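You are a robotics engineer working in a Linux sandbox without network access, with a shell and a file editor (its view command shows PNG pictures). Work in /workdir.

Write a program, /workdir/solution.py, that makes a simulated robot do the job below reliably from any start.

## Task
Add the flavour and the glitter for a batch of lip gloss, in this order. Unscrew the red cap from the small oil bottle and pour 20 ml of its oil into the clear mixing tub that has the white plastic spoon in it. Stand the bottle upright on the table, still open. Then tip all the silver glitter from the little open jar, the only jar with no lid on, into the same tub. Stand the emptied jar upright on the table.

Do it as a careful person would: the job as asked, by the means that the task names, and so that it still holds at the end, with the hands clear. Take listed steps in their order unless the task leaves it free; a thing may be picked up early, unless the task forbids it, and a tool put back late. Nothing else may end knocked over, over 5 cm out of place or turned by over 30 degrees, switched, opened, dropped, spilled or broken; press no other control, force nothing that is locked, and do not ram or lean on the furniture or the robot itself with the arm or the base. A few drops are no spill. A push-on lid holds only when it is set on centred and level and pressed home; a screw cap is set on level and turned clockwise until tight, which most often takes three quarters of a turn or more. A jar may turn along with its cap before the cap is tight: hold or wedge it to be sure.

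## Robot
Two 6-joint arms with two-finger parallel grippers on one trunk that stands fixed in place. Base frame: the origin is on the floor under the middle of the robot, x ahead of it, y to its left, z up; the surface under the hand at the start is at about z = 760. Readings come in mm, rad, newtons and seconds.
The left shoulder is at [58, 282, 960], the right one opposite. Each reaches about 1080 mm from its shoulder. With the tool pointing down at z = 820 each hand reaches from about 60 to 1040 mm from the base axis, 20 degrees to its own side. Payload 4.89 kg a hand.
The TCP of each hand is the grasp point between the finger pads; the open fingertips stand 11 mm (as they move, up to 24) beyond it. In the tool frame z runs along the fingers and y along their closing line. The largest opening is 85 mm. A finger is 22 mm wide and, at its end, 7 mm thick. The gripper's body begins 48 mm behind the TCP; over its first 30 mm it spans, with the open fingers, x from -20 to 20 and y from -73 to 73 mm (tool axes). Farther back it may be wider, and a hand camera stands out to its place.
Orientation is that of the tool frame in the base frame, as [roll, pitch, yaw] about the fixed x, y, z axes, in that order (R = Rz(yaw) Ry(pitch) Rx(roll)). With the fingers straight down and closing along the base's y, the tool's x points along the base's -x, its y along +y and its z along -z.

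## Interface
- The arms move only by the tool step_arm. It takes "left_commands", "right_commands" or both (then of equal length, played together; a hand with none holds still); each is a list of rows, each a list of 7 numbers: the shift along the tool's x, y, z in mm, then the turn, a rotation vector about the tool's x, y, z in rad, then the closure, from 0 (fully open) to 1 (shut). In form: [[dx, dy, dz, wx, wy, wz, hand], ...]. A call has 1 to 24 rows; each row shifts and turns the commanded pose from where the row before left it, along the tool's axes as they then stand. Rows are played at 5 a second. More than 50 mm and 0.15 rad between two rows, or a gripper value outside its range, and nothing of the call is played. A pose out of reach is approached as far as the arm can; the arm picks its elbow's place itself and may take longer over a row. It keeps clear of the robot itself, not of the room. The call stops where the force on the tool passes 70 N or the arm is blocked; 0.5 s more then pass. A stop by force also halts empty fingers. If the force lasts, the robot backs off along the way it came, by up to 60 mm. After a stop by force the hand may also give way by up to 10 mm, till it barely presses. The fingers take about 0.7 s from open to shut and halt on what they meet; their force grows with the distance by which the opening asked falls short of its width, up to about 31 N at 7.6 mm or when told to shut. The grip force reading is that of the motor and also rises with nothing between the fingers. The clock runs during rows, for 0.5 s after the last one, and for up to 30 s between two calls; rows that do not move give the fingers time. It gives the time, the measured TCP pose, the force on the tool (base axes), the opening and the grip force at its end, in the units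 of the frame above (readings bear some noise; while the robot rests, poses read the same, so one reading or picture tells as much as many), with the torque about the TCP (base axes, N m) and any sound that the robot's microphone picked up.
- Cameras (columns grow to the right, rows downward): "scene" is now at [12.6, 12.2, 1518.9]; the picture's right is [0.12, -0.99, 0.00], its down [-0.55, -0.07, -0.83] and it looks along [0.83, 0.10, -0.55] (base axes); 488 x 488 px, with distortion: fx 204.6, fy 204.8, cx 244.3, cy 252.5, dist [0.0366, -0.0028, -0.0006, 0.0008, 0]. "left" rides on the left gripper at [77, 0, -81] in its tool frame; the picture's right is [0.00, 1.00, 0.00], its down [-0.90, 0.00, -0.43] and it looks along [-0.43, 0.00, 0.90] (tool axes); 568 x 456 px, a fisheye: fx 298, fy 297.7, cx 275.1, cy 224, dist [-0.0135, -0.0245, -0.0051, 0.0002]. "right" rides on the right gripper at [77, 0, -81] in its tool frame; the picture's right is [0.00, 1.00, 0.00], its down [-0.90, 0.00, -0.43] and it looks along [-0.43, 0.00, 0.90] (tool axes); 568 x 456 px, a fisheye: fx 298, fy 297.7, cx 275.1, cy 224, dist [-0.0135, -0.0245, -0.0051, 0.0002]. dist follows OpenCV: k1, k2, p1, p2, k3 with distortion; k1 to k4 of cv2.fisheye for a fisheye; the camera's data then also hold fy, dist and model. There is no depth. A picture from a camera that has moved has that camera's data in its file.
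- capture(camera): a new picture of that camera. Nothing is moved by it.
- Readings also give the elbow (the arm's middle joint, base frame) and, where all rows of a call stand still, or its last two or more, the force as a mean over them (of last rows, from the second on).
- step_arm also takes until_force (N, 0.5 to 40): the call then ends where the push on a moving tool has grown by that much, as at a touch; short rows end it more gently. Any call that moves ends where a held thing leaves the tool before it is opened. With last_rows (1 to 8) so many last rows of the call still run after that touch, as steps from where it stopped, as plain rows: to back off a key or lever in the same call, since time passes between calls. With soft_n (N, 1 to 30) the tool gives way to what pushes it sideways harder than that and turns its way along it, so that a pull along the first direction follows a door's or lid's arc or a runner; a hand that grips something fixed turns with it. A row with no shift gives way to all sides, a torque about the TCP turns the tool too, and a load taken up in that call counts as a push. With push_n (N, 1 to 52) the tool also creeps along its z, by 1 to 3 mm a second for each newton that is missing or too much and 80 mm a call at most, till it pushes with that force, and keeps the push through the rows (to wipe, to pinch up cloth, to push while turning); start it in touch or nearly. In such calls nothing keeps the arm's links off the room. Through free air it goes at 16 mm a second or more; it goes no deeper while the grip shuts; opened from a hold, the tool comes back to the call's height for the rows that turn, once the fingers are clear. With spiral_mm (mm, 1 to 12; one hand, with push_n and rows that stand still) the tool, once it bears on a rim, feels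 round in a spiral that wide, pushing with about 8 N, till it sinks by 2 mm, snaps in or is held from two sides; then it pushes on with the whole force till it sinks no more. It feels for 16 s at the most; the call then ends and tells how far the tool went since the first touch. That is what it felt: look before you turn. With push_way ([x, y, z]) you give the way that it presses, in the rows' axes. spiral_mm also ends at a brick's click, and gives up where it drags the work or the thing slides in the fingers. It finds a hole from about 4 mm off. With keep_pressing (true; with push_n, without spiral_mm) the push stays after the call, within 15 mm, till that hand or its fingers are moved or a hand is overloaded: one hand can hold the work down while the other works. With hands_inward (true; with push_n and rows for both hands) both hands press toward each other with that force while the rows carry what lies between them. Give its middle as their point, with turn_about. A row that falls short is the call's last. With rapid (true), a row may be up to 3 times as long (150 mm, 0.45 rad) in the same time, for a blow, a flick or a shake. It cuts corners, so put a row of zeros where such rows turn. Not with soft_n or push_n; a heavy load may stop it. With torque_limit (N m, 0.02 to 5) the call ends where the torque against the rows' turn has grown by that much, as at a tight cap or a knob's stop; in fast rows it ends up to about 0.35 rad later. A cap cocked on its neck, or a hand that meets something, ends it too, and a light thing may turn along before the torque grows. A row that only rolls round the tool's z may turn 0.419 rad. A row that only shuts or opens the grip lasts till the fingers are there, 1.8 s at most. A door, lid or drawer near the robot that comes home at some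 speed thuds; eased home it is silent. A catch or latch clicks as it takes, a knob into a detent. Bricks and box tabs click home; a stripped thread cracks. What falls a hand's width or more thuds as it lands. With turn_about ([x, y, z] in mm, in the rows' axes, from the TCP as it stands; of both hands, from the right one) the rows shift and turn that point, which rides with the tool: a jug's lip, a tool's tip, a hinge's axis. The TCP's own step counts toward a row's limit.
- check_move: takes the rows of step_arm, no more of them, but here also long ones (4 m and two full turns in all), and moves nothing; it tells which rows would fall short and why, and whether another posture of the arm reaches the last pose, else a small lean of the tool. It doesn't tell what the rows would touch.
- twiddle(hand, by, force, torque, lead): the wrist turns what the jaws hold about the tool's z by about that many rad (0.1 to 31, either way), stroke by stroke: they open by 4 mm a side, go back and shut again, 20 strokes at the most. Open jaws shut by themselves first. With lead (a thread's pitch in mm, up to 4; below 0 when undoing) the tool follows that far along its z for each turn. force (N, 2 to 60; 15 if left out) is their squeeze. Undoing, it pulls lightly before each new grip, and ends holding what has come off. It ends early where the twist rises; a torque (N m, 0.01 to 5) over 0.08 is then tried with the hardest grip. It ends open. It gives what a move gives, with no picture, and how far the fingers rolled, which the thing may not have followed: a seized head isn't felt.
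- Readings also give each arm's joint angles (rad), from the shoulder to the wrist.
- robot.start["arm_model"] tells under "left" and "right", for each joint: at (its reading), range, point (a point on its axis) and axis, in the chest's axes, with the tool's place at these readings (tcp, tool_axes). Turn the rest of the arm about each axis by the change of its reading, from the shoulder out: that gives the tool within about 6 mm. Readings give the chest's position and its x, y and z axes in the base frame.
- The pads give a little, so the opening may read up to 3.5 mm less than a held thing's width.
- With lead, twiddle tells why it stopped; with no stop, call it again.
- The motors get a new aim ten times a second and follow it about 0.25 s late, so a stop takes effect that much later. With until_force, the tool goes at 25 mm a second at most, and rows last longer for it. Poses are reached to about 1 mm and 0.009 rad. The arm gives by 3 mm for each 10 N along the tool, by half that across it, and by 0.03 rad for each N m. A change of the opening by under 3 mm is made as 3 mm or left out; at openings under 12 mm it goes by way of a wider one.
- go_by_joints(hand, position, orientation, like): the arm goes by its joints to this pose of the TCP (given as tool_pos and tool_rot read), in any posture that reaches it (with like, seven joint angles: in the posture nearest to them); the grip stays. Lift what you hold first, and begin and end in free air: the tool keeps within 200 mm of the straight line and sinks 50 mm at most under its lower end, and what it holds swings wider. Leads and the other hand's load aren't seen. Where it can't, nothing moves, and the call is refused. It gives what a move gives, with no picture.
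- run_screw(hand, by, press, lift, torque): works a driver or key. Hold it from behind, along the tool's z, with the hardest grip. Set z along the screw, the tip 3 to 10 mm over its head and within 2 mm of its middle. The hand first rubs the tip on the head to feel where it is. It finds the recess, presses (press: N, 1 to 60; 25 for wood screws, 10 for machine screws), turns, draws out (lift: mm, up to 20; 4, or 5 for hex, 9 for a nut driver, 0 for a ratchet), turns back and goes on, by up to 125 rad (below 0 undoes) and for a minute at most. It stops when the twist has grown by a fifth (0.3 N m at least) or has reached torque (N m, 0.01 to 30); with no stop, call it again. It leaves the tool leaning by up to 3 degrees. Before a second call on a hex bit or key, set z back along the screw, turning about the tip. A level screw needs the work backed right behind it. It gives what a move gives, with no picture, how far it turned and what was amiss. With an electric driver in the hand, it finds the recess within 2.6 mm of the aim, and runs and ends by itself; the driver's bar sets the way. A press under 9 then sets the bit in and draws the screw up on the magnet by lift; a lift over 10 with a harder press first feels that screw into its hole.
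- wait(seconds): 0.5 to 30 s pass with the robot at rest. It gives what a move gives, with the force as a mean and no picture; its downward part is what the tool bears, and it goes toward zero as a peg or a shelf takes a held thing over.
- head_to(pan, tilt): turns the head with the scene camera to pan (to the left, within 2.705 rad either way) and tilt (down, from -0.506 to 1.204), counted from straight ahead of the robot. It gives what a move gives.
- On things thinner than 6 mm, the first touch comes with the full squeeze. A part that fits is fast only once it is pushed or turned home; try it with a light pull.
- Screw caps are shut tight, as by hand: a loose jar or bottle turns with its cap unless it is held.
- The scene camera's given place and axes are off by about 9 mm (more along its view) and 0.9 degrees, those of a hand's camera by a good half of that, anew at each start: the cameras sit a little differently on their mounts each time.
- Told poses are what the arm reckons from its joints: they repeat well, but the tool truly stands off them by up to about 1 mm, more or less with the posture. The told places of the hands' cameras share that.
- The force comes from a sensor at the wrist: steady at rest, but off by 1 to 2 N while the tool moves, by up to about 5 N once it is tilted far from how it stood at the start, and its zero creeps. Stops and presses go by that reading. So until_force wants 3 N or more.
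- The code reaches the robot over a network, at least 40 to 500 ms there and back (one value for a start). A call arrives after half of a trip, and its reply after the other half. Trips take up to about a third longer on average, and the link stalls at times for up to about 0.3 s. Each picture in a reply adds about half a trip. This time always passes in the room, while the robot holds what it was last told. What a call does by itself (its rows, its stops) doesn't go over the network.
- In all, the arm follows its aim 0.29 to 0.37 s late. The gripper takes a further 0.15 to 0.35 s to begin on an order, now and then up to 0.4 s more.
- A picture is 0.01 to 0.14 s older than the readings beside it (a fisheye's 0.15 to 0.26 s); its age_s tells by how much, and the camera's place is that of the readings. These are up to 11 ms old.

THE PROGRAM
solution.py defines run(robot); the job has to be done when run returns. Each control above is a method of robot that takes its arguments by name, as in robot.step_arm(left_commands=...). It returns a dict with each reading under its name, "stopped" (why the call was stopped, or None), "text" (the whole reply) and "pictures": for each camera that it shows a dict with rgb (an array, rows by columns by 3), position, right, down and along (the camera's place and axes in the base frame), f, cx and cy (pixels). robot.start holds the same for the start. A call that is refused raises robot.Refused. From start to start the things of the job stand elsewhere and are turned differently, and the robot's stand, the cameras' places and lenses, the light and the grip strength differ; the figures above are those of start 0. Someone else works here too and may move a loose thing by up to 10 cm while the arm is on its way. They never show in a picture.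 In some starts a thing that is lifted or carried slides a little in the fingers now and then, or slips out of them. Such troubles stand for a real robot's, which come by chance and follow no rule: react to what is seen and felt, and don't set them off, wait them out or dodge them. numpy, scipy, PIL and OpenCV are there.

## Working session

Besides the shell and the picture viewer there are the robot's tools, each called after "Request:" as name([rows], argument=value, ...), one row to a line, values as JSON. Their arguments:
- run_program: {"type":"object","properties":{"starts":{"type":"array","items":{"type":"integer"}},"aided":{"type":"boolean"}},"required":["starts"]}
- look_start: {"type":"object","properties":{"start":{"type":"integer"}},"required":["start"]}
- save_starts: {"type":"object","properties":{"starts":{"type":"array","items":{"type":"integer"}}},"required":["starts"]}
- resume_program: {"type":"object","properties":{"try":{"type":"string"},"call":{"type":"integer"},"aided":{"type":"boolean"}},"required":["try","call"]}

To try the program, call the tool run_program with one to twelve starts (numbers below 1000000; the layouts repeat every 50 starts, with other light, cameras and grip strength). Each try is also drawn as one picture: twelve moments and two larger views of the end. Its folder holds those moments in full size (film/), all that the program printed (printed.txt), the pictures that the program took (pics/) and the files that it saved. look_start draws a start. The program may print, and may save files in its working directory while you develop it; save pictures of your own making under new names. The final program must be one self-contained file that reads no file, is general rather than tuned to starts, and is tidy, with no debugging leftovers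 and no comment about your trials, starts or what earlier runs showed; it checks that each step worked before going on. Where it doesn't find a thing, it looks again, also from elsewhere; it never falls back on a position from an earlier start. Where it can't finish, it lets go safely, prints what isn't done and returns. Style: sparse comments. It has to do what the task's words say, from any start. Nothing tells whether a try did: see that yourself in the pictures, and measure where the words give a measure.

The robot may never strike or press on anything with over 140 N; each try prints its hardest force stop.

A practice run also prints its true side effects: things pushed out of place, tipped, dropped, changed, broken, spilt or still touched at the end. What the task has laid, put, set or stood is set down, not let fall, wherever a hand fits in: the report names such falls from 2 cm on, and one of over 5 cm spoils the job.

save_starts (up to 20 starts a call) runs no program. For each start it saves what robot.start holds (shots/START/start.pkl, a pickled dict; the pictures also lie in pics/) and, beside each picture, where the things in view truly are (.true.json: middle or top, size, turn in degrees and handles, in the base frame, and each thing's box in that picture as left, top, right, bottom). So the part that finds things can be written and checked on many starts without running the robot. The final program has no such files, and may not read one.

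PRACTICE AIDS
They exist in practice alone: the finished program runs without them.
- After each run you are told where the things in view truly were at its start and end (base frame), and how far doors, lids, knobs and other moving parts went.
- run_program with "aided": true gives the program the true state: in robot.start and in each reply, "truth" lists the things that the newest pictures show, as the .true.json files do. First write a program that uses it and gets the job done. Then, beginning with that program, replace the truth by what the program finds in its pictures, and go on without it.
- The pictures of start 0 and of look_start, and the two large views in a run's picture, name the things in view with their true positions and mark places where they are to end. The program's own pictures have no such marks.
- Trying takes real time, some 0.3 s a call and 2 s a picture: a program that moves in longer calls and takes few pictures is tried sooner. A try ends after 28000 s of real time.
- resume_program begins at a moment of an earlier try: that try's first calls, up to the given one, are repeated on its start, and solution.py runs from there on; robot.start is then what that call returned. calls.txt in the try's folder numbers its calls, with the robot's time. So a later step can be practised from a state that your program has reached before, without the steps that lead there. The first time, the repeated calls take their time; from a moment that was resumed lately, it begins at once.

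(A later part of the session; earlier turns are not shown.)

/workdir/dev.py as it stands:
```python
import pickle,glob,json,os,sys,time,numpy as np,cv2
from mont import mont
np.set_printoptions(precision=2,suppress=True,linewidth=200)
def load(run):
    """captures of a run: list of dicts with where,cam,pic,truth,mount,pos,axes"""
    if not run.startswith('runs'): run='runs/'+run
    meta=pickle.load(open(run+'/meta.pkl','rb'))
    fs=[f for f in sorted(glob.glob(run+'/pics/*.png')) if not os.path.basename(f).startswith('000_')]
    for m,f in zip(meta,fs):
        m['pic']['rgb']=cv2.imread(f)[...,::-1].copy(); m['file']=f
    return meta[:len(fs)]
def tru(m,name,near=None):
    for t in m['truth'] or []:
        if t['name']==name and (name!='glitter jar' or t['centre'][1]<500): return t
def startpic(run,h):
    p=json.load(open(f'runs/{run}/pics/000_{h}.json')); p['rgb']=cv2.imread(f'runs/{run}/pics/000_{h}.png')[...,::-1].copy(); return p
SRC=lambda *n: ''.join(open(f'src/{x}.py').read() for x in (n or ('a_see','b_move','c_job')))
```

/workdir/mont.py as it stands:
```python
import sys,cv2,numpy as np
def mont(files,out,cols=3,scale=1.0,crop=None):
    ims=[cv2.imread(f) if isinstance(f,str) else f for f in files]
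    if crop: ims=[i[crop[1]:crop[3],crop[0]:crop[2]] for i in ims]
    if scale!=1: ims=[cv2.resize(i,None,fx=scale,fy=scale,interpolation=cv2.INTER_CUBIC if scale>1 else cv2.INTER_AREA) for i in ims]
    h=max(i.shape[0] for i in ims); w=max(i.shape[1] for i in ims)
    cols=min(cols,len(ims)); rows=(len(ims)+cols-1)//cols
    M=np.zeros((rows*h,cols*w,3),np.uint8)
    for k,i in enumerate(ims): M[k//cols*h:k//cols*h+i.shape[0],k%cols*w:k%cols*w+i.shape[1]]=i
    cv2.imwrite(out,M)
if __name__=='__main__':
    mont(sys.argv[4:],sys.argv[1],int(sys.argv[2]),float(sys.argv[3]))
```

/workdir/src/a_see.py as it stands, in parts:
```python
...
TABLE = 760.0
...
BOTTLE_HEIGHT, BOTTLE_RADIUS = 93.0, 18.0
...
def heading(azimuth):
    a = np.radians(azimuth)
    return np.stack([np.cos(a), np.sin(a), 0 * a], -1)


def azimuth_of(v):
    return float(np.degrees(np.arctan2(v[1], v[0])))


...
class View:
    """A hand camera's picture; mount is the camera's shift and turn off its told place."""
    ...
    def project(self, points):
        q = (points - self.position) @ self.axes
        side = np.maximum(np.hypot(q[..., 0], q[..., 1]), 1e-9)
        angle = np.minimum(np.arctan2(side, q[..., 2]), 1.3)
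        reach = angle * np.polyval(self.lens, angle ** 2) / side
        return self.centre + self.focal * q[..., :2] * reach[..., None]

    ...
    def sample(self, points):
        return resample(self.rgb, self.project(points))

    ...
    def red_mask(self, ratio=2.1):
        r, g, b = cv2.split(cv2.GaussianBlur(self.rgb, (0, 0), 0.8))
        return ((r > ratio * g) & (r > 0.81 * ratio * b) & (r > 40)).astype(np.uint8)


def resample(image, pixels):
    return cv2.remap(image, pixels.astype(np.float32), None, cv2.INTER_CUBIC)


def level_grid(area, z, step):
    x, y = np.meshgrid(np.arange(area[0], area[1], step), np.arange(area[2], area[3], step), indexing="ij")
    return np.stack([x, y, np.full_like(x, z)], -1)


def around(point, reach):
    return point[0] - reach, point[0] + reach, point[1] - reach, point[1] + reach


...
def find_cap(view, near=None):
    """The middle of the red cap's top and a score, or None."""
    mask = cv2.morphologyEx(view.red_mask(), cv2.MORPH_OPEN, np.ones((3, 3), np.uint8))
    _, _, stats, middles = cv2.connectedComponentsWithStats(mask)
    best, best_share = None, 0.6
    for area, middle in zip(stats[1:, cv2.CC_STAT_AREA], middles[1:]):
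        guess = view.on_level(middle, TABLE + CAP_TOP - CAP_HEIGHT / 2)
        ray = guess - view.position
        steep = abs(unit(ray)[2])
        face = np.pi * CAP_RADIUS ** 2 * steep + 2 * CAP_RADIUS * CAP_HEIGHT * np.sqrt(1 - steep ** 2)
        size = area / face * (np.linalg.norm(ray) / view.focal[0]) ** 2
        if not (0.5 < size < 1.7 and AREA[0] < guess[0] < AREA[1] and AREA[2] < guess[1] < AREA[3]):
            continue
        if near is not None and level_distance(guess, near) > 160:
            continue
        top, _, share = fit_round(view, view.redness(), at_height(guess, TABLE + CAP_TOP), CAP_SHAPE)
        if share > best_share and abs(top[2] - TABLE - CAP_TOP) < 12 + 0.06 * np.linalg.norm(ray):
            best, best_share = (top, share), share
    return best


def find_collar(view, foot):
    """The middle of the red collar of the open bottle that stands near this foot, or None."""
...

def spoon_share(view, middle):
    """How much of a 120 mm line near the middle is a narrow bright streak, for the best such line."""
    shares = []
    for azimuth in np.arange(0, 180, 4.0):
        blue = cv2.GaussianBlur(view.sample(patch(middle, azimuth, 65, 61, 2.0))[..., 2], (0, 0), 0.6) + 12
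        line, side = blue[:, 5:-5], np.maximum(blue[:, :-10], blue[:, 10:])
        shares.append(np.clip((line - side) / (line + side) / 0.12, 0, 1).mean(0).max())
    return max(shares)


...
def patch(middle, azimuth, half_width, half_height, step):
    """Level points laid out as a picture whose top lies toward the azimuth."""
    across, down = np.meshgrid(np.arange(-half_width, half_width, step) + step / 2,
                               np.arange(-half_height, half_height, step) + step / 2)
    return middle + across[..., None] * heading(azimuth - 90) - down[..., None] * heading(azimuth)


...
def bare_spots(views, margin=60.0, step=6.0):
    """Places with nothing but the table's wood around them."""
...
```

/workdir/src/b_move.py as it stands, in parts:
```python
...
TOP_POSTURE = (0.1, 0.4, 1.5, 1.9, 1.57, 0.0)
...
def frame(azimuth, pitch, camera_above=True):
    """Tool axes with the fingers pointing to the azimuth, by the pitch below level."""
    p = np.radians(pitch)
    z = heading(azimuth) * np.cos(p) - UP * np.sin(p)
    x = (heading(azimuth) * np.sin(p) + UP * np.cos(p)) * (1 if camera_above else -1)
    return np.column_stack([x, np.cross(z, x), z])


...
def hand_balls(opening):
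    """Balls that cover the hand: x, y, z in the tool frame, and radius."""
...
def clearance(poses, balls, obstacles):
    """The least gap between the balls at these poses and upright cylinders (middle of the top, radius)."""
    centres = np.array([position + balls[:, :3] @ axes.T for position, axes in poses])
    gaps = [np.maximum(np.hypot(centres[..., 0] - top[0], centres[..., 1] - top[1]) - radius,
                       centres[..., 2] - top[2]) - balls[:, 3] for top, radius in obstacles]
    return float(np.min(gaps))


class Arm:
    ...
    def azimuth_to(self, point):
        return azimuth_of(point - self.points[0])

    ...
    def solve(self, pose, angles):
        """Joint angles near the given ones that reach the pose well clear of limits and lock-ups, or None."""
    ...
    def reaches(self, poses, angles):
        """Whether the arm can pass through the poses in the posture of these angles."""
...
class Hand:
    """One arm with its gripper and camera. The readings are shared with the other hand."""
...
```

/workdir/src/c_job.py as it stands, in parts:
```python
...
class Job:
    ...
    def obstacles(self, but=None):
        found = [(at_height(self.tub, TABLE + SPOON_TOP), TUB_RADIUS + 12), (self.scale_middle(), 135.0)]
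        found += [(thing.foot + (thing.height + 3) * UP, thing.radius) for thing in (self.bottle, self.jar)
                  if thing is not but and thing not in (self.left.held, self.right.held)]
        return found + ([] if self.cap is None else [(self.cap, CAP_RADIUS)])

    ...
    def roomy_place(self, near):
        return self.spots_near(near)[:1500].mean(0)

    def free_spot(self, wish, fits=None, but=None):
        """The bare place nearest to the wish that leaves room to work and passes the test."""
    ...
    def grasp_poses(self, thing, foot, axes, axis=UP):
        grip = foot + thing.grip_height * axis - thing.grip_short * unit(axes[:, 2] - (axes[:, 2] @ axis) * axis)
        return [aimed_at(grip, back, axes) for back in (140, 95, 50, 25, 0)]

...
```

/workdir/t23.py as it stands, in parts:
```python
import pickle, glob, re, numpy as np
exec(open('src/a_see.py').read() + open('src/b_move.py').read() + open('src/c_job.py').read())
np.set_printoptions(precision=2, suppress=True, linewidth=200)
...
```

View /workdir/pics/end041.png

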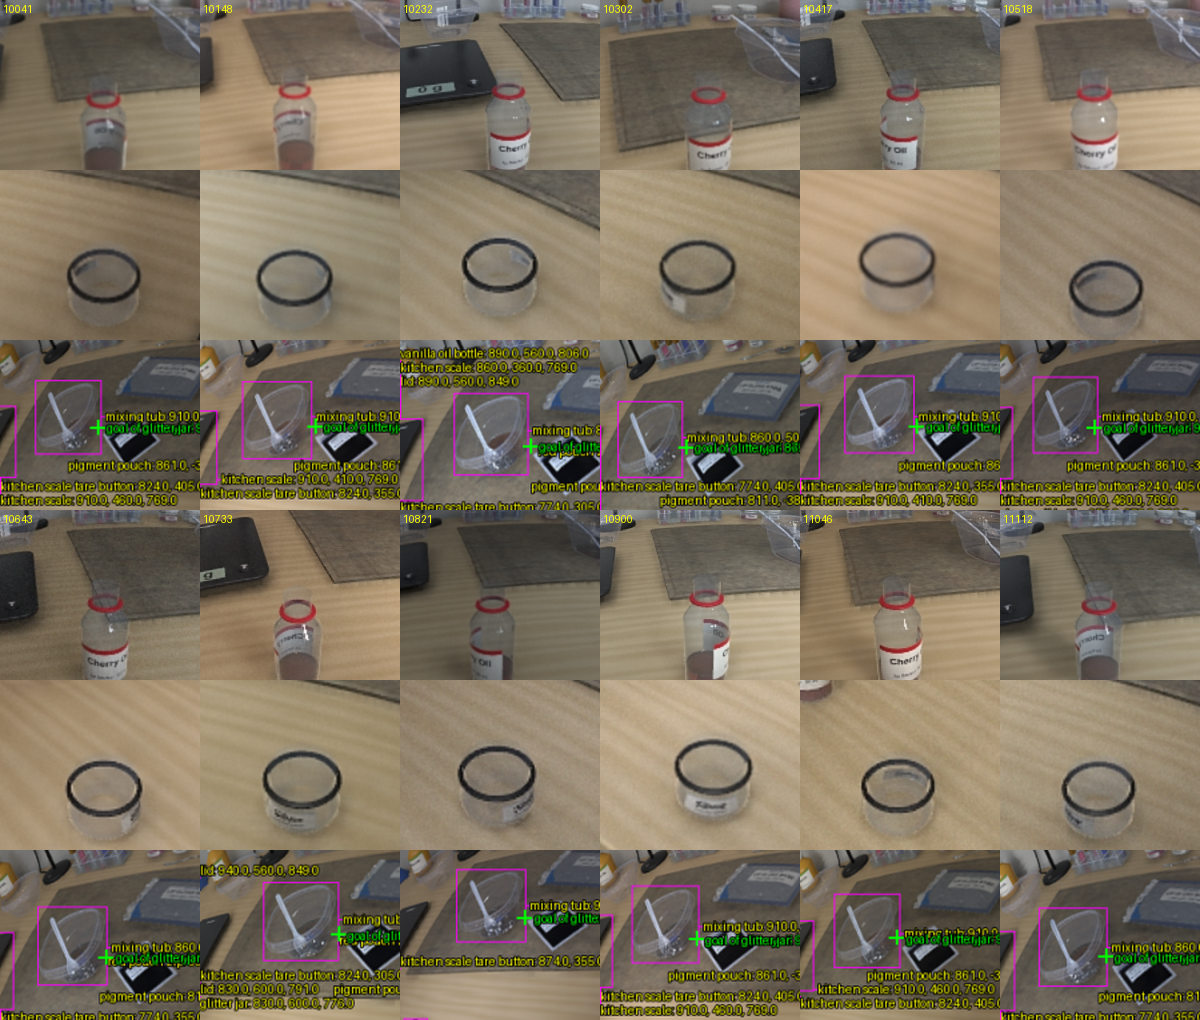

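Request:
run_program(starts=[11201,11303,11404,11505,11606,11707,11808,11909,12010,12111,12213,12314])

```text
start 11201: the program ran to its end; ended at 267 s after 174 calls; force stops 0; side effects: none; picture: runs/042_start11201/film.png
truly, at the start (base frame, mm): cherry oil bottle middle [753.0, -6.0, 806.0], turned 82.0 degrees; mixing tub middle [910.0, 50.0, 799.0], turned -76.0 degrees; work table top [925.0, 0.0, 760.0], turned -90.0 degrees; glitter jar middle [677.0, -68.0, 776.0], turned 121.0 degrees
truly, at the end (base frame, mm): cherry oil bottle middle [650.0, 278.0, 806.0], turned 110.0 degrees; mixing tub middle [910.0, 50.0, 799.0], turned -76.0 degrees; work table top [925.0, 0.0, 760.0], turned -90.0 degrees; glitter jar middle [603.0, -69.0, 776.0], turned 128.0 degrees; lid middle [650.0, -300.0, 764.0], turned -90.0 degrees; kitchen scale tare button middle [824.0, 405.0, 779.0], slid to -0.0 (shut 0.0, open 2.0); pigment pouch middle [858.0, -488.0, 763.0], turned -93.0 degrees; pigment pouch middle [861.0, -381.0, 763.0], turned -86.0 degrees; kitchen scale middle [910.0, 460.0, 769.0], turned -90.0 degrees; purple pouch zip middle [900.0, -490.0, 763.0], turned to -0.0 degrees (shut 0.0, open 70.0)
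truly, parts that move: kitchen scale tare button slides from 0 (shut) to 2 (open) mm: -0 at the start, -0 to -0 on the way, -0 at the end; blue pouch zip turns from 0 (shut) to 70 (open) degrees: -0 at the start, -0 to -0 on the way, -0 at the end; purple pouch zip turns from 0 (shut) to 70 (open) degrees: -0 at the start, -0 to -0 on the way, -0 at the end; red pouch zip turns from 0 (shut) to 70 (open) degrees: -0 at the start, -0 to -0 on the way, -0 at the end; alcohol spray trigger turns from 0 (shut) to 20 (open) degrees: -0 at the start, -0 to -0 on the way, -0 at the end; oil pump slides from 0 (shut) to 13 (open) mm: -0 at the start, -0 to -0 on the way, -0 at the end
Oil poured: 19 g by the scale, about 21 ml.
Done.

start 11303: the program ran to its end; ended at 265 s after 174 calls; force stops 0; side effects: none; picture: runs/042_start11303/film.png
truly, at the start (base frame, mm): cherry oil bottle middle [767.0, 382.0, 806.0], turned 177.0 degrees; mixing tub middle [910.0, 50.0, 799.0], turned -76.0 degrees; work table top [925.0, 0.0, 760.0], turned -90.0 degrees; glitter jar middle [667.0, -9.0, 776.0], turned 123.0 degrees
truly, at the end (base frame, mm): cherry oil bottle middle [650.0, 278.0, 806.0], turned 151.0 degrees; mixing tub middle [910.0, 50.0, 799.0], turned -76.0 degrees; work table top [925.0, 0.0, 760.0], turned -90.0 degrees; glitter jar middle [592.0, 10.0, 776.0], turned 143.0 degrees; lid middle [650.0, -300.0, 764.0], turned -90.0 degrees; kitchen scale tare button middle [824.0, 405.0, 779.0], slid to -0.0 (shut 0.0, open 2.0); lid middle [579.0, -131.0, 767.0], turned -178.0 degrees; pigment pouch middle [858.0, -488.0, 763.0], turned -93.0 degrees; pigment pouch middle [861.0, -381.0, 763.0], turned -86.0 degrees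; purple pouch zip middle [900.0, -490.0, 763.0], turned to -0.0 degrees (shut 0.0, open 70.0); kitchen scale middle [910.0, 460.0, 769.0], turned -90.0 degrees; red pouch zip middle [902.0, -378.0, 763.0], turned to -0.0 degrees (shut 0.0, open 70.0)
truly, parts that move: kitchen scale tare button slides from 0 (shut) to 2 (open) mm: -0 at the start, -0 to -0 on the way, -0 at the end; blue pouch zip turns from 0 (shut) to 70 (open) degrees: -0 at the start, -0 to -0 on the way, -0 at the end; purple pouch zip turns from 0 (shut) to 70 (open) degrees: -0 at the start, -0 to -0 on the way, -0 at the end; red pouch zip turns from 0 (shut) to 70 (open) degrees: -0 at the start, -0 to -0 on the way, -0 at the end; alcohol spray trigger turns from 0 (shut) to 20 (open) degrees: -0 at the start, -0 to -0 on the way, -0 at the end; oil pump slides from 0 (shut) to 13 (open) mm: -0 at the start, -0 to -0 on the way, -0 at the end
Oil poured: 18 g by the scale, about 20 ml.
Done.

start 11404: the program ran to its end; ended at 257 s after 172 calls; force stops 0; side effects: none; picture: runs/042_start11404/film.png
truly, at the start (base frame, mm): cherry oil bottle middle [647.0, 87.0, 806.0], turned -174.0 degrees; mixing tub middle [910.0, 0.0, 799.0], turned -76.0 degrees; work table top [925.0, -50.0, 760.0], turned -90.0 degrees; glitter jar middle [752.0, 16.0, 776.0], turned -23.0 degrees; lid middle [650.0, -350.0, 764.0], turned -90.0 degrees; lid middle [647.0, 87.0, 849.0], turned -174.0 degrees; kitchen scale tare button middle [824.0, 355.0, 779.0], slid to -0.0 (shut 0.0, open 2.0); pigment pouch middle [889.0, -140.0, 768.0], turned -42.0 degrees
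truly, at the end (base frame, mm): cherry oil bottle middle [651.0, 278.0, 806.0], turned -166.0 degrees; mixing tub middle [910.0, 0.0, 799.0], turned -76.0 degrees; work table top [925.0, -50.0, 760.0], turned -90.0 degrees; glitter jar middle [706.0, -63.0, 776.0], turned -26.0 degrees; lid middle [650.0, -350.0, 764.0], turned -90.0 degrees; kitchen scale tare button middle [824.0, 355.0, 779.0], slid to -0.0 (shut 0.0, open 2.0); pigment pouch middle [861.0, -431.0, 763.0], turned -86.0 degrees; pigment pouch middle [858.0, -538.0, 763.0], turned -93.0 degrees; kitchen scale middle [910.0, 410.0, 769.0], turned -90.0 degrees; red pouch zip middle [902.0, -428.0, 763.0], turned to -0.0 degrees (shut 0.0, open 70.0)
truly, parts that move: kitchen scale tare button slides from 0 (shut) to 2 (open) mm: -0 at the start, -0 to -0 on the way, -0 at the end; blue pouch zip turns from 0 (shut) to 70 (open) degrees: -0 at the start, -0 to -0 on the way, -0 at the end; red pouch zip turns from 0 (shut) to 70 (open) degrees: -0 at the start, -0 to -0 on the way, -0 at the end; purple pouch zip turns from 0 (shut) to 70 (open) degrees: -0 at the start, -0 to -0 on the way, -0 at the end; alcohol spray trigger turns from 0 (shut) to 20 (open) degrees: -0 at the start, -0 to -0 on the way, -0 at the end; oil pump slides from 0 (shut) to 13 (open) mm: -0 at the start, -0 to -0 on the way, -0 at the end
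Oil poured: 19 g by the scale, about 21 ml.
Done.

start 11505: the program ran to its end; ended at 313 s after 204 calls; force stops 0; side effects: none; picture: runs/042_start11505/film.png
truly, at the start (base frame, mm): cherry oil bottle middle [514.0, 336.0, 806.0], turned 21.0 degrees; mixing tub middle [860.0, 0.0, 799.0], turned -76.0 degrees; work table top [875.0, -50.0, 760.0], turned -90.0 degrees; glitter jar middle [517.0, -116.0, 776.0], turned -144.0 degrees; lid middle [514.0, 336.0, 849.0], turned 21.0 degrees; kitchen scale tare button middle [774.0, 355.0, 779.0], slid to -0.0 (shut 0.0, open 2.0)
truly, at the end (base frame, mm): cherry oil bottle middle [651.0, 277.0, 806.0], turned -25.0 degrees; mixing tub middle [860.0, 0.0, 799.0], turned -76.0 degrees; work table top [875.0, -50.0, 760.0], turned -90.0 degrees; glitter jar middle [604.0, -93.0, 776.0], turned -145.0 degrees; lid middle [600.0, -350.0, 764.0], turned -90.0 degrees; kitchen scale tare button middle [774.0, 355.0, 779.0], slid to -0.0 (shut 0.0, open 2.0); pigment pouch middle [811.0, -431.0, 763.0], turned -86.0 degrees; pigment pouch middle [808.0, -538.0, 763.0], turned -93.0 degrees; kitchen scale middle [860.0, 410.0, 769.0], turned -90.0 degrees; red pouch zip middle [852.0, -428.0, 763.0], turned to -0.0 degrees (shut 0.0, open 70.0); purple pouch zip middle [850.0, -540.0, 763.0], turned to -0.0 degrees (shut 0.0, open 70.0)
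truly, parts that move: kitchen scale tare button slides from 0 (shut) to 2 (open) mm: -0 at the start, -0 to -0 on the way, -0 at the end; blue pouch zip turns from 0 (shut) to 70 (open) degrees: -0 at the start, -0 to -0 on the way, -0 at the end; red pouch zip turns from 0 (shut) to 70 (open) degrees: -0 at the start, -0 to -0 on the way, -0 at the end; purple pouch zip turns from 0 (shut) to 70 (open) degrees: -0 at the start, -0 to -0 on the way, -0 at the end; alcohol spray trigger turns from 0 (shut) to 20 (open) degrees: -0 at the start, -0 to -0 on the way, -0 at the end; oil pump slides from 0 (shut) to 13 (open) mm: -0 at the start, -0 to -0 on the way, -0 at the end
Oil poured: 20 g by the scale, about 22 ml.
Done.

start 11606: the program ran to its end; ended at 288 s after 203 calls; force stops 0; side effects: none; picture: runs/042_start11606/film.png
truly, at the start (base frame, mm): cherry oil bottle middle [801.0, -38.0, 806.0], turned 178.0 degrees; mixing tub middle [960.0, 0.0, 799.0], turned -76.0 degrees; work table top [975.0, -50.0, 760.0], turned -90.0 degrees; glitter jar middle [741.0, 28.0, 776.0], turned 156.0 degrees
truly, at the end (base frame, mm): cherry oil bottle middle [652.0, 277.0, 806.0], turned -173.0 degrees; mixing tub middle [960.0, 0.0, 799.0], turned -76.0 degrees; work table top [975.0, -50.0, 760.0], turned -90.0 degrees; glitter jar middle [670.0, 46.0, 776.0], turned 176.0 degrees; lid middle [700.0, -350.0, 764.0], turned -90.0 degrees; kitchen scale tare button middle [874.0, 355.0, 779.0], slid to -0.0 (shut 0.0, open 2.0); pigment pouch middle [911.0, -431.0, 763.0], turned -86.0 degrees
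truly, parts that move: kitchen scale tare button slides from 0 (shut) to 2 (open) mm: -0 at the start, -0 to -0 on the way, -0 at the end; blue pouch zip turns from 0 (shut) to 70 (open) degrees: -0 at the start, -0 to -0 on the way, -0 at the end; red pouch zip turns from 0 (shut) to 70 (open) degrees: -0 at the start, -0 to -0 on the way, -0 at the end; purple pouch zip turns from 0 (shut) to 70 (open) degrees: -0 at the start, -0 to -0 on the way, -0 at the end; oil pump slides from 0 (shut) to 13 (open) mm: -0 at the start, -0 to -0 on the way, -0 at the end
Oil poured: 19 g by the scale, about 21 ml.
Done.

start 11707: the program ran to its end; ended at 274 s after 172 calls; force stops 0; side effects: none; picture: runs/042_start11707/film.png
truly, at the start (base frame, mm): cherry oil bottle middle [698.0, 225.0, 806.0], turned -10.0 degrees; mixing tub middle [960.0, 50.0, 799.0], turned -76.0 degrees; work table top [975.0, 0.0, 760.0], turned -90.0 degrees; glitter jar middle [713.0, -207.0, 776.0], turned -77.0 degrees; lid middle [698.0, 225.0, 849.0], turned -10.0 degrees
truly, at the end (base frame, mm): cherry oil bottle middle [652.0, 278.0, 806.0], turned -3.0 degrees; mixing tub middle [960.0, 50.0, 799.0], turned -76.0 degrees; work table top [975.0, 0.0, 760.0], turned -90.0 degrees; glitter jar middle [650.0, -159.0, 776.0], turned -72.0 degrees; lid middle [700.0, -300.0, 764.0], turned -90.0 degrees; kitchen scale tare button middle [874.0, 405.0, 779.0], slid to -0.0 (shut 0.0, open 2.0); pigment pouch middle [908.0, -488.0, 763.0], turned -93.0 degrees
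truly, parts that move: kitchen scale tare button slides from 0 (shut) to 2 (open) mm: -0 at the start, -0 to -0 on the way, -0 at the end; blue pouch zip turns from 0 (shut) to 70 (open) degrees: -0 at the start, -0 to -0 on the way, -0 at the end; alcohol spray trigger turns from 0 (shut) to 20 (open) degrees: -0 at the start, -0 to -0 on the way, -0 at the end; red pouch zip turns from 0 (shut) to 70 (open) degrees: -0 at the start, -0 to -0 on the way, -0 at the end; purple pouch zip turns from 0 (shut) to 70 (open) degrees: -0 at the start, -0 to -0 on the way, -0 at the end; oil pump slides from 0 (shut) to 13 (open) mm: -0 at the start, -0 to -0 on the way, -0 at the end
Oil poured: 19 g by the scale, about 21 ml.
Done.

start 11808: the program ran to its end; ended at 323 s after 198 calls; force stops 0; side effects: none; picture: runs/042_start11808/film.png
truly, at the start (base frame, mm): cherry oil bottle middle [770.0, 231.0, 806.0], turned -132.0 degrees; mixing tub middle [960.0, 0.0, 799.0], turned -76.0 degrees; work table top [975.0, -50.0, 760.0], turned -90.0 degrees; glitter jar middle [604.0, 13.0, 776.0], turned 78.0 degrees; lid middle [770.0, 231.0, 849.0], turned -132.0 degrees
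truly, at the end (base frame, mm): cherry oil bottle middle [652.0, 278.0, 806.0], turned -122.0 degrees; mixing tub middle [960.0, 0.0, 799.0], turned -76.0 degrees; work table top [975.0, -50.0, 760.0], turned -90.0 degrees; glitter jar middle [675.0, -37.0, 776.0], turned 72.0 degrees; lid middle [700.0, -350.0, 764.0], turned -90.0 degrees; kitchen scale tare button middle [874.0, 355.0, 779.0], slid to -0.0 (shut 0.0, open 2.0); pigment pouch middle [911.0, -431.0, 763.0], turned -86.0 degrees
truly, parts that move: kitchen scale tare button slides from 0 (shut) to 2 (open) mm: -0 at the start, -0 to -0 on the way, -0 at the end; blue pouch zip turns from 0 (shut) to 70 (open) degrees: -0 at the start, -0 to -0 on the way, -0 at the end; red pouch zip turns from 0 (shut) to 70 (open) degrees: -0 at the start, -0 to -0 on the way, -0 at the end; purple pouch zip turns from 0 (shut) to 70 (open) degrees: -0 at the start, -0 to -0 on the way, -0 at the end; oil pump slides from 0 (shut) to 13 (open) mm: -0 at the start, -0 to -0 on the way, -0 at the end
Oil poured: 18 g by the scale, about 20 ml.
Done.

start 11909: the program ran to its end; ended at 279 s after 172 calls; force stops 0; side effects: none; picture: runs/042_start11909/film.png
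truly, at the start (base frame, mm): cherry oil bottle middle [530.0, -65.0, 806.0], turned -82.0 degrees; mixing tub middle [860.0, 0.0, 799.0], turned -76.0 degrees; work table top [875.0, -50.0, 760.0], turned -90.0 degrees; glitter jar middle [602.0, -241.0, 776.0], turned -119.0 degrees; lid middle [530.0, -65.0, 849.0], turned -82.0 degrees; lid middle [600.0, -350.0, 764.0], turned -90.0 degrees
truly, at the end (base frame, mm): cherry oil bottle middle [653.0, 277.0, 806.0], turned -60.0 degrees; mixing tub middle [860.0, 0.0, 799.0], turned -76.0 degrees; work table top [875.0, -50.0, 760.0], turned -90.0 degrees; glitter jar middle [609.0, -129.0, 776.0], turned -109.0 degrees; lid middle [600.0, -350.0, 764.0], turned -90.0 degrees; kitchen scale tare button middle [774.0, 355.0, 779.0], slid to -0.0 (shut 0.0, open 2.0); pigment pouch middle [811.0, -431.0, 763.0], turned -86.0 degrees; pigment pouch middle [808.0, -538.0, 763.0], turned -93.0 degrees; lid middle [780.0, 650.0, 791.0], turned -87.0 degrees; kitchen scale middle [860.0, 410.0, 769.0], turned -90.0 degrees; red pouch zip middle [853.0, -428.0, 763.0], turned to -0.0 degrees (shut 0.0, open 70.0); purple pouch zip middle [850.0, -540.0, 763.0], turned to -0.0 degrees (shut 0.0, open 70.0); lid middle [890.0, 610.0, 849.0], turned -81.0 degrees
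truly, parts that move: kitchen scale tare button slides from 0 (shut) to 2 (open) mm: -0 at the start, -0 to -0 on the way, -0 at the end; blue pouch zip turns from 0 (shut) to 70 (open) degrees: -0 at the start, -0 to -0 on the way, -0 at the end; red pouch zip turns from 0 (shut) to 70 (open) degrees: -0 at the start, -0 to -0 on the way, -0 at the end; purple pouch zip turns from 0 (shut) to 70 (open) degrees: -0 at the start, -0 to -0 on the way, -0 at the end; alcohol spray trigger turns from 0 (shut) to 20 (open) degrees: -0 at the start, -0 to -0 on the way, -0 at the end; oil pump slides from 0 (shut) to 13 (open) mm: -0 at the start, -0 to -0 on the way, -0 at the end
Oil poured: 19 g by the scale, about 21 ml.
Done.

start 12010: the program ran to its end; ended at 267 s after 172 calls; force stops 0; side effects: none; picture: runs/042_start12010/film.png
truly, at the start (base frame, mm): cherry oil bottle middle [691.0, 181.0, 806.0], turned 105.0 degrees; mixing tub middle [910.0, -50.0, 799.0], turned -76.0 degrees; work table top [925.0, -100.0, 760.0], turned -90.0 degrees; glitter jar middle [661.0, -164.0, 776.0], turned 129.0 degrees; lid middle [691.0, 181.0, 849.0], turned 105.0 degrees
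truly, at the end (base frame, mm): cherry oil bottle middle [653.0, 277.0, 806.0], turned 108.0 degrees; mixing tub middle [910.0, -50.0, 799.0], turned -76.0 degrees; work table top [925.0, -100.0, 760.0], turned -90.0 degrees; glitter jar middle [638.0, -106.0, 776.0], turned 134.0 degrees; lid middle [650.0, -400.0, 764.0], turned -90.0 degrees; kitchen scale tare button middle [824.0, 305.0, 779.0], slid to -0.0 (shut 0.0, open 2.0); pigment pouch middle [861.0, -481.0, 763.0], turned -86.0 degrees; pigment pouch middle [858.0, -588.0, 763.0], turned -93.0 degrees; lid middle [940.0, 560.0, 849.0], turned -81.0 degrees
truly, parts that move: kitchen scale tare button slides from 0 (shut) to 2 (open) mm: -0 at the start, -0 to -0 on the way, -0 at the end; blue pouch zip turns from 0 (shut) to 70 (open) degrees: -0 at the start, -0 to -0 on the way, -0 at the end; red pouch zip turns from 0 (shut) to 70 (open) degrees: -0 at the start, -0 to -0 on the way, -0 at the end; purple pouch zip turns from 0 (shut) to 70 (open) degrees: -0 at the start, -0 to -0 on the way, -0 at the end; oil pump slides from 0 (shut) to 13 (open) mm: -0 at the start, -0 to -0 on the way, -0 at the end
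Oil poured: 19 g by the scale, about 21 ml.
Done.

start 12111: the program ran to its end; ended at 67 s after 61 calls; force stops 0; side effects: cherry oil tipped; cherry oil was dropped, not set down; picture: runs/042_start12111/film.png
truly, at the start (base frame, mm): cherry oil bottle middle [695.0, 348.0, 806.0], turned -141.0 degrees; mixing tub middle [910.0, 0.0, 799.0], turned -76.0 degrees; work table top [925.0, -50.0, 760.0], turned -90.0 degrees; glitter jar middle [737.0, 88.0, 776.0], turned 134.0 degrees; lid middle [695.0, 348.0, 849.0], turned -141.0 degrees; lid middle [650.0, -350.0, 764.0], turned -90.0 degrees
truly, at the end (base frame, mm): cherry oil bottle middle [692.0, 406.0, 778.0], turned 38.0 degrees; mixing tub middle [910.0, 0.0, 799.0], turned -76.0 degrees; work table top [925.0, -50.0, 760.0], turned -90.0 degrees; glitter jar middle [737.0, 88.0, 776.0], turned 134.0 degrees; lid middle [666.0, 441.0, 778.0], turned 38.0 degrees; lid middle [650.0, -350.0, 764.0], turned -90.0 degrees; kitchen scale tare button middle [824.0, 355.0, 779.0], slid to -0.0 (shut 0.0, open 2.0); pigment pouch middle [861.0, -431.0, 763.0], turned -86.0 degrees; pigment pouch middle [858.0, -538.0, 763.0], turned -93.0 degrees; lid middle [830.0, 650.0, 791.0], turned -87.0 degrees; glitter jar middle [830.0, 650.0, 776.0], turned -87.0 degrees; red pouch zip middle [902.0, -428.0, 763.0], turned to -0.0 degrees (shut 0.0, open 70.0); kitchen scale middle [910.0, 410.0, 769.0], turned -90.0 degrees
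truly, parts that move: kitchen scale tare button slides from 0 (shut) to 2 (open) mm: -0 at the start, -0 to -0 on the way, -0 at the end; blue pouch zip turns from 0 (shut) to 70 (open) degrees: -0 at the start, -0 to -0 on the way, -0 at the end; red pouch zip turns from 0 (shut) to 70 (open) degrees: -0 at the start, -0 to -0 on the way, -0 at the end
Trying again: the bottle slipped out of the fingers.
Stopped: the bottle can't be found. Not done: unscrew the cap, pour 20 ml of oil, stand the bottle on the table, tip in the glitter, stand the jar on the table.

start 12213: the program ran to its end; ended at 282 s after 172 calls; force stops 0; side effects: none; picture: runs/042_start12213/film.png
truly, at the start (base frame, mm): cherry oil bottle middle [588.0, 161.0, 806.0], turned 128.0 degrees; mixing tub middle [910.0, 0.0, 799.0], turned -76.0 degrees; work table top [925.0, -50.0, 760.0], turned -90.0 degrees; glitter jar middle [715.0, -239.0, 776.0], turned -55.0 degrees; lid middle [588.0, 161.0, 849.0], turned 128.0 degrees; kitchen scale tare button middle [824.0, 355.0, 779.0], slid to -0.0 (shut 0.0, open 2.0)
truly, at the end (base frame, mm): cherry oil bottle middle [655.0, 277.0, 806.0], turned 132.0 degrees; mixing tub middle [910.0, 0.0, 799.0], turned -76.0 degrees; work table top [925.0, -50.0, 760.0], turned -90.0 degrees; glitter jar middle [645.0, -160.0, 776.0], turned -46.0 degrees; lid middle [650.0, -350.0, 764.0], turned -90.0 degrees; kitchen scale tare button middle [824.0, 355.0, 779.0], slid to -0.0 (shut 0.0, open 2.0); pigment pouch middle [861.0, -431.0, 763.0], turned -86.0 degrees; pigment pouch middle [858.0, -538.0, 763.0], turned -93.0 degrees; red pouch zip middle [903.0, -428.0, 763.0], turned to -0.0 degrees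 (shut 0.0, open 70.0); kitchen scale middle [910.0, 410.0, 769.0], turned -90.0 degrees
truly, parts that move: kitchen scale tare button slides from 0 (shut) to 2 (open) mm: -0 at the start, -0 to -0 on the way, -0 at the end; blue pouch zip turns from 0 (shut) to 70 (open) degrees: -0 at the start, -0 to -0 on the way, -0 at the end; red pouch zip turns from 0 (shut) to 70 (open) degrees: -0 at the start, -0 to -0 on the way, -0 at the end; purple pouch zip turns from 0 (shut) to 70 (open) degrees: -0 at the start, -0 to -0 on the way, -0 at the end; alcohol spray trigger turns from 0 (shut) to 20 (open) degrees: -0 at the start, -0 to -0 on the way, -0 at the end; oil pump slides from 0 (shut) to 13 (open) mm: -0 at the start, -0 to -0 on the way, -0 at the end
Oil poured: 19 g by the scale, about 21 ml.
Done.

start 12314: the program ran to its end; ended at 330 s after 236 calls; force stops 0; side effects: glitter silver tipped; picture: runs/042_start12314/film.png
truly, at the start (base frame, mm): cherry oil bottle middle [648.0, -18.0, 806.0], turned 179.0 degrees; mixing tub middle [860.0, 0.0, 799.0], turned -76.0 degrees; work table top [875.0, -50.0, 760.0], turned -90.0 degrees; glitter jar middle [570.0, 52.0, 776.0], turned 145.0 degrees; lid middle [648.0, -18.0, 849.0], turned 179.0 degrees; lid middle [600.0, -350.0, 764.0], turned -90.0 degrees
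truly, at the end (base frame, mm): cherry oil bottle middle [651.0, 278.0, 806.0], turned 150.0 degrees; mixing tub middle [860.0, 0.0, 799.0], turned -76.0 degrees; work table top [875.0, -50.0, 760.0], turned -90.0 degrees; glitter jar middle [586.0, 144.0, 780.0], turned 32.0 degrees; lid middle [600.0, -350.0, 764.0], turned -90.0 degrees; kitchen scale tare button middle [774.0, 355.0, 779.0], slid to -0.0 (shut 0.0, open 2.0); pigment pouch middle [811.0, -431.0, 763.0], turned -86.0 degrees; pigment pouch middle [808.0, -538.0, 763.0], turned -93.0 degrees; lid middle [780.0, 650.0, 791.0], turned -87.0 degrees; kitchen scale middle [860.0, 410.0, 769.0], turned -90.0 degrees; red pouch zip middle [852.0, -428.0, 763.0], turned to -0.0 degrees (shut 0.0, open 70.0); purple pouch zip middle [850.0, -540.0, 763.0], turned to -0.0 degrees (shut 0.0, open 70.0); lid middle [890.0, 610.0, 849.0], turned -81.0 degrees; lid middle [616.0, -89.0, 767.0], turned 167.0 degrees
truly, parts that move: kitchen scale tare button slides from 0 (shut) to 2 (open) mm: -0 at the start, -0 to -0 on the way, -0 at the end; blue pouch zip turns from 0 (shut) to 70 (open) degrees: -0 at the start, -0 to -0 on the way, -0 at the end; red pouch zip turns from 0 (shut) to 70 (open) degrees: -0 at the start, -0 to -0 on the way, -0 at the end; purple pouch zip turns from 0 (shut) to 70 (open) degrees: -0 at the start, -0 to -0 on the way, -0 at the end; alcohol spray trigger turns from 0 (shut) to 20 (open) degrees: -0 at the start, -0 to -0 on the way, -0 at the end; filler lever turns from 0 (shut) to 50 (open) degrees: -0 at the start, -0 to -0 on the way, -0 at the end; oil pump slides from 0 (shut) to 13 (open) mm: -0 at the start, -0 to -0 on the way, -0 at the end
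Oil poured: 19 g by the scale, about 21 ml.
Trying again: the jar slipped out of the fingers.
Trying again: the right hand's hold gave way.
Stopped: the hand has no way to the jar. Not done: tip in the glitter, stand the jar on the table.
```

```bash
cd /workdir; tail -32 runs/042_start12314/calls.txt | cut -c1-150; ls runs/042_start12314/pics | grep png | tail -8; ls runs/042_start12111/pics | grep png | tail -12; python3 mont.py pics/f42.png 3 0.72 $(ls runs/042_start12314/pics/*.png | tail -3) $(ls runs/042_start12111/pics/*.png | tail -8 | head -3)
```

```text
205 281.4 s step_arm
206 284.9 s go_by_joints
207 286.8 s step_arm
208 292.1 s step_arm
209 292.2 s check_move
210 292.2 s check_move
211 297.7 s step_arm
212 298.9 s step_arm
213 300.6 s step_arm
214 302.4 s step_arm
215 306.1 s step_arm
216 308.1 s step_arm
217 309.1 s wait
218 310.0 s step_arm
219 310.8 s step_arm
220 312.5 s step_arm
221 312.5 s check_move
222 314.8 s step_arm
223 314.8 s capture
224 314.9 s check_move
225 316.4 s step_arm
226 316.4 s capture
227 316.5 s check_move
228 318.6 s step_arm
229 318.6 s capture
230 321.1 s check_move
231 323.6 s step_arm
232 323.6 s capture
233 325.3 s step_arm
234 325.4 s check_move
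235 329.0 s step_arm
236 329.9 s step_arm
227_right.png
230_right.png
233_right.png
236_right.png
257_right.png
260_right.png
264_right.png
267_right.png
028_left.png
031_left.png
033_left.png
037_left.png
044_left.png
048_left.png
052_left.png
055_left.png
058_left.png
062_left.png
065_left.png
069_left.png
```

View /workdir/pics/f42.png

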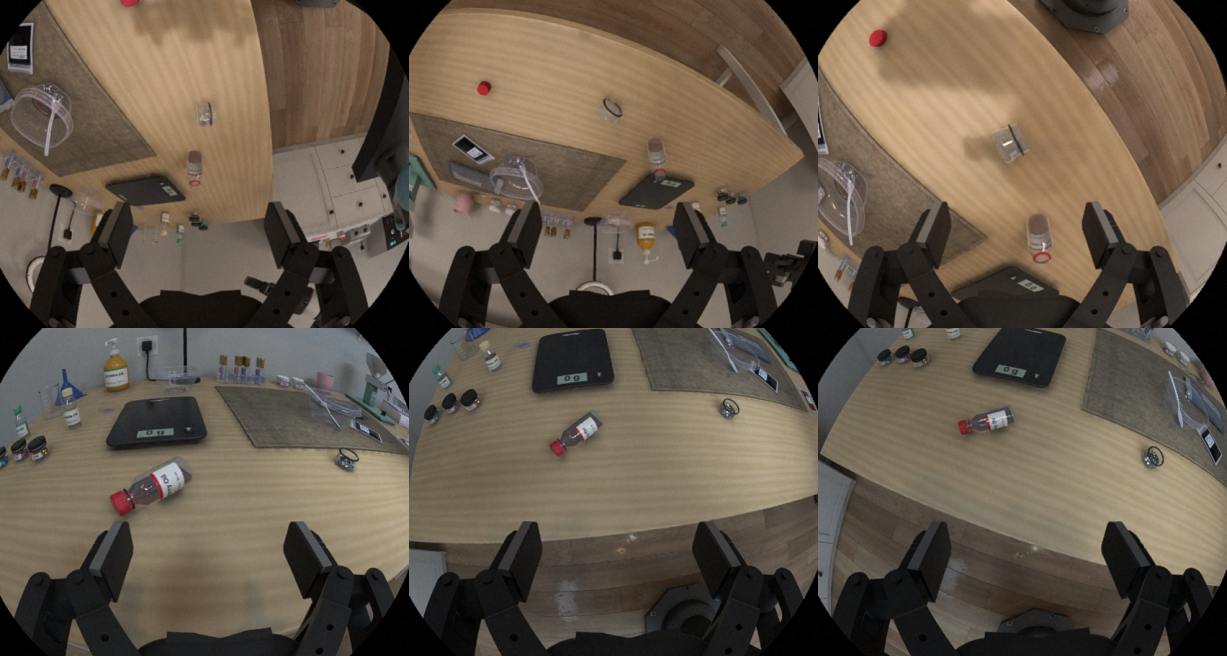

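```bash
cd /workdir
cat > t41.py <<'EOF'
import glob, json, pickle
from dev import *
exec(SRC())
st=pickle.load(open('shots/14/start.pkl','rb'))
class R:
    start=st
    class Refused(Exception): pass
job=Job(R)
Hand.can_go=lambda s,p: True
run='042_start12314'
def pic(f):
    p=json.load(open(f[:-3]+'json')); p['rgb']=cv2.imread(f)[...,::-1].copy(); return p
fs=[f for f in sorted(glob.glob(f'runs/{run}/pics/*.png')) if 'scene' not in f][:5]
job.spots=bare_spots([View(pic(f),np.zeros(6)) for f in fs])
job.tub=np.array([860,0,830.]); job.display=(np.array([774,410,778.]),0); job.bottle.foot=np.array([651,278,760.]); job.cap=np.array([616,-89,775.])
job.jar.foot=np.array([580,144,760.]); hand=job.right
ring=np.array([580,144,781.])
spot=job.free_spot(job.roomy_place(ring),but=job.jar); print(spot, job.roomy_place(ring), hand.camera_above)
for off in (60,75,90,110,130,-60,-80,-100,-120):
    ax=frame(hand.arm.azimuth_to(ring)+off,27); poses=job.grasp_poses(job.jar,spot,ax)
    print(off, round(clearance(poses,hand_balls(85),job.obstacles(but=job.jar))), [hand.arm.solve(p,TOP_POSTURE) is not None for p in poses[::4]], hand.arm.reaches(poses[::4],TOP_POSTURE))
for off in (0,8,-8,16,-16):
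    mouth=heading(170.); ax=frame(170+off,117); poses=job.grasp_poses(job.jar,ring-26*mouth,ax,mouth)
    print('lying',off, round(clearance(poses,hand_balls(85),job.obstacles(but=job.jar))), hand.arm.reaches(poses[::4],TOP_POSTURE))
EOF
python3 t41.py; sed -n 186,206p runs/042_start12314/calls.txt | tr '\n' ';'
```

```text
[590. 152. 760.] [615.54 207.78 760.  ] False
60 40 [True, True] True
75 -7 [True, True] True
90 -14 [True, True] True
110 -18 [False, False] False
130 -7 [False, False] False
-60 67 [True, True] True
-80 58 [True, True] True
-100 35 [False, True] False
-120 6 [False, False] False
lying 0 77 True
lying 8 80 True
lying -8 71 True
lying 16 85 True
lying -16 64 True
186 255.0 s step_arm;187 258.1 s step_arm;188 258.2 s check_move;189 262.1 s step_arm;190 263.8 s step_arm;191 265.1 s step_arm;192 266.9 s step_arm;193 267.0 s check_move;194 268.6 s step_arm;195 268.7 s capture;196 268.8 s check_move;197 270.4 s step_arm;198 270.4 s capture;199 270.5 s check_move;200 272.5 s step_arm;201 272.6 s capture;202 275.3 s check_move;203 276.7 s step_arm;204 276.8 s capture;205 281.4 s step_arm;206 284.9 s go_by_joints;
```

```bash
cd /workdir && python3 - <<'EOF'
p='src/a_see.py'
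s=open(p).read()
new='''def find_fallen_bottle(view, area):
    """The middle of the cap of the bottle that lies on its side and the way its mouth points, or None."""
    step = 1.5
    grid = level_grid(area, TABLE + BOTTLE_RADIUS, step)
    red = resample(view.red_mask().astype(np.float32), view.project(grid)) > 0.5
    mask = cv2.morphologyEx(red.astype(np.uint8), cv2.MORPH_OPEN, np.ones((5, 5), np.uint8))
    _, _, stats, middles = cv2.connectedComponentsWithStats(mask)
    best, least = None, 0.12
    for size, (j, i) in zip(stats[1:, cv2.CC_STAT_AREA] * step ** 2, middles[1:]):
        cap = grid[0, 0] + step * np.array([i, j, 0])
        for azimuth in np.arange(0, 360, 3.0) if 350 < size < 1100 else ():
            strip = np.log(view.sample(patch(cap - 52 * heading(azimuth), azimuth, 33, 30, 3.0)).clip(0) + 8)
            colour = strip - 0.7 * strip.mean(2, keepdims=True)
            contrast = np.min([np.linalg.norm(colour[:, 6:-6] - side.mean(1, keepdims=True), axis=2)
                               for side in (colour[:, :3], colour[:, -3:])], 0)
            if np.minimum(contrast, 0.3).mean() > least:
                best, least = (cap, heading(azimuth)), np.minimum(contrast, 0.3).mean()
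    return best


def spoon_share('''
s=s.replace('def spoon_share(',new,1)
open(p,'w').write(s)
EOF
cat > t42.py <<'EOF'
import glob, json, pickle
from dev import *
exec(SRC().replace("    return best\n\n\ndef spoon_share","    return best and (*best, least)\n\n\ndef spoon_share"))
def pic(f):
    p=json.load(open(f[:-3]+'json')); p['rgb']=cv2.imread(f)[...,::-1].copy(); return p
for run,n,near in (('042_start12111',9,[690,350]),('024_start352',9,[650,280])):
    for f in sorted(glob.glob(f'runs/{run}/pics/*_left.png'))[-n:]:
        v=View(pic(f),np.zeros(6)); t=time.time(); r=find_fallen_bottle(v,around(near,250))
        print(f[-12:], r and (r[0], round(azimuth_of(r[1])), round(float(r[2]),3)), 'upright:', find_cap(v,np.r_[near,760.]), round(time.time()-t,2))
print(azimuth_of([666-692,441-406]))
EOF
python3 t42.py
```

```text
037_left.png None upright: None 0.06
044_left.png (array([673.75, 438.28, 778.  ]), -3, 0.251) upright: None 0.11
048_left.png None upright: None 0.04
052_left.png None upright: None 0.06
055_left.png (array([669.63, 431.48, 778.  ]), 123, 0.271) upright: None 0.11
058_left.png (array([675.66, 433.13, 778.  ]), 123, 0.274) upright: None 0.11
062_left.png (array([672.2, 439.4, 778. ]), 126, 0.269) upright: None 0.11
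065_left.png (array([678.01, 433.81, 778.  ]), 126, 0.256) upright: None 0.1
069_left.png None upright: None 0.05
035_left.png None upright: (array([632.63, 285.6 , 860.06]), 1.0) 0.06
043_left.png (array([566.04, 271.23, 778.  ]), 159, 0.268) upright: None 0.12
048_left.png (array([568.73, 271.34, 778.  ]), 159, 0.27) upright: None 0.13
051_left.png (array([570.62, 271.24, 778.  ]), 159, 0.266) upright: None 0.14
055_left.png (array([566.52, 271.73, 778.  ]), 159, 0.26) upright: None 0.12
058_left.png (array([568.33, 268.14, 778.  ]), 159, 0.26) upright: None 0.1
062_left.png (array([568.44, 275.46, 778.  ]), 159, 0.268) upright: None 0.11
065_left.png (array([571.7 , 270.73, 778.  ]), 159, 0.269) upright: None 0.11
068_left.png None upright: None 0.06
126.6070748126075
```

```bash
cd /workdir && cat > t43.py <<'EOF'
import glob, json, pickle
from dev import *
exec(SRC())
def pic(f):
    p=json.load(open(f[:-3]+'json')); p['rgb']=cv2.imread(f)[...,::-1].copy(); return p
ims=[]
for run,n,near in (('042_start12111',8,[670,436]),('024_start352',8,[568,271])):
    for f in sorted(glob.glob(f'runs/{run}/pics/*_left.png'))[-n:]:
        v=View(pic(f),np.zeros(6)); grid=level_grid(around(near,110),778,1.5)
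        red = resample(v.red_mask().astype(np.float32), v.project(grid)) > 0.5
        mask = cv2.morphologyEx(red.astype(np.uint8), cv2.MORPH_OPEN, np.ones((5, 5), np.uint8))
        print(f[-12:], cv2.connectedComponentsWithStats(mask)[2][1:,4]*2.25)
        im=v.sample(grid).clip(0,255).astype(np.uint8); im[mask>0]=im[mask>0]//2+[0,0,127]
        ims.append(im[...,::-1])
cv2.imwrite('pics/fb.png',np.vstack([np.hstack(ims[:8]),np.hstack(ims[8:])]))
EOF
python3 t43.py
```

```text
044_left.png [537.75]
048_left.png [351.]
052_left.png [326.25]
055_left.png [351.]
058_left.png [533.25]
062_left.png [366.75]
065_left.png [560.25]
069_left.png [294.75]
043_left.png [785.25]
048_left.png [537.75]
051_left.png [508.5]
055_left.png [499.5]
058_left.png [618.75]
062_left.png [405.]
065_left.png [596.25]
068_left.png [258.75]
```

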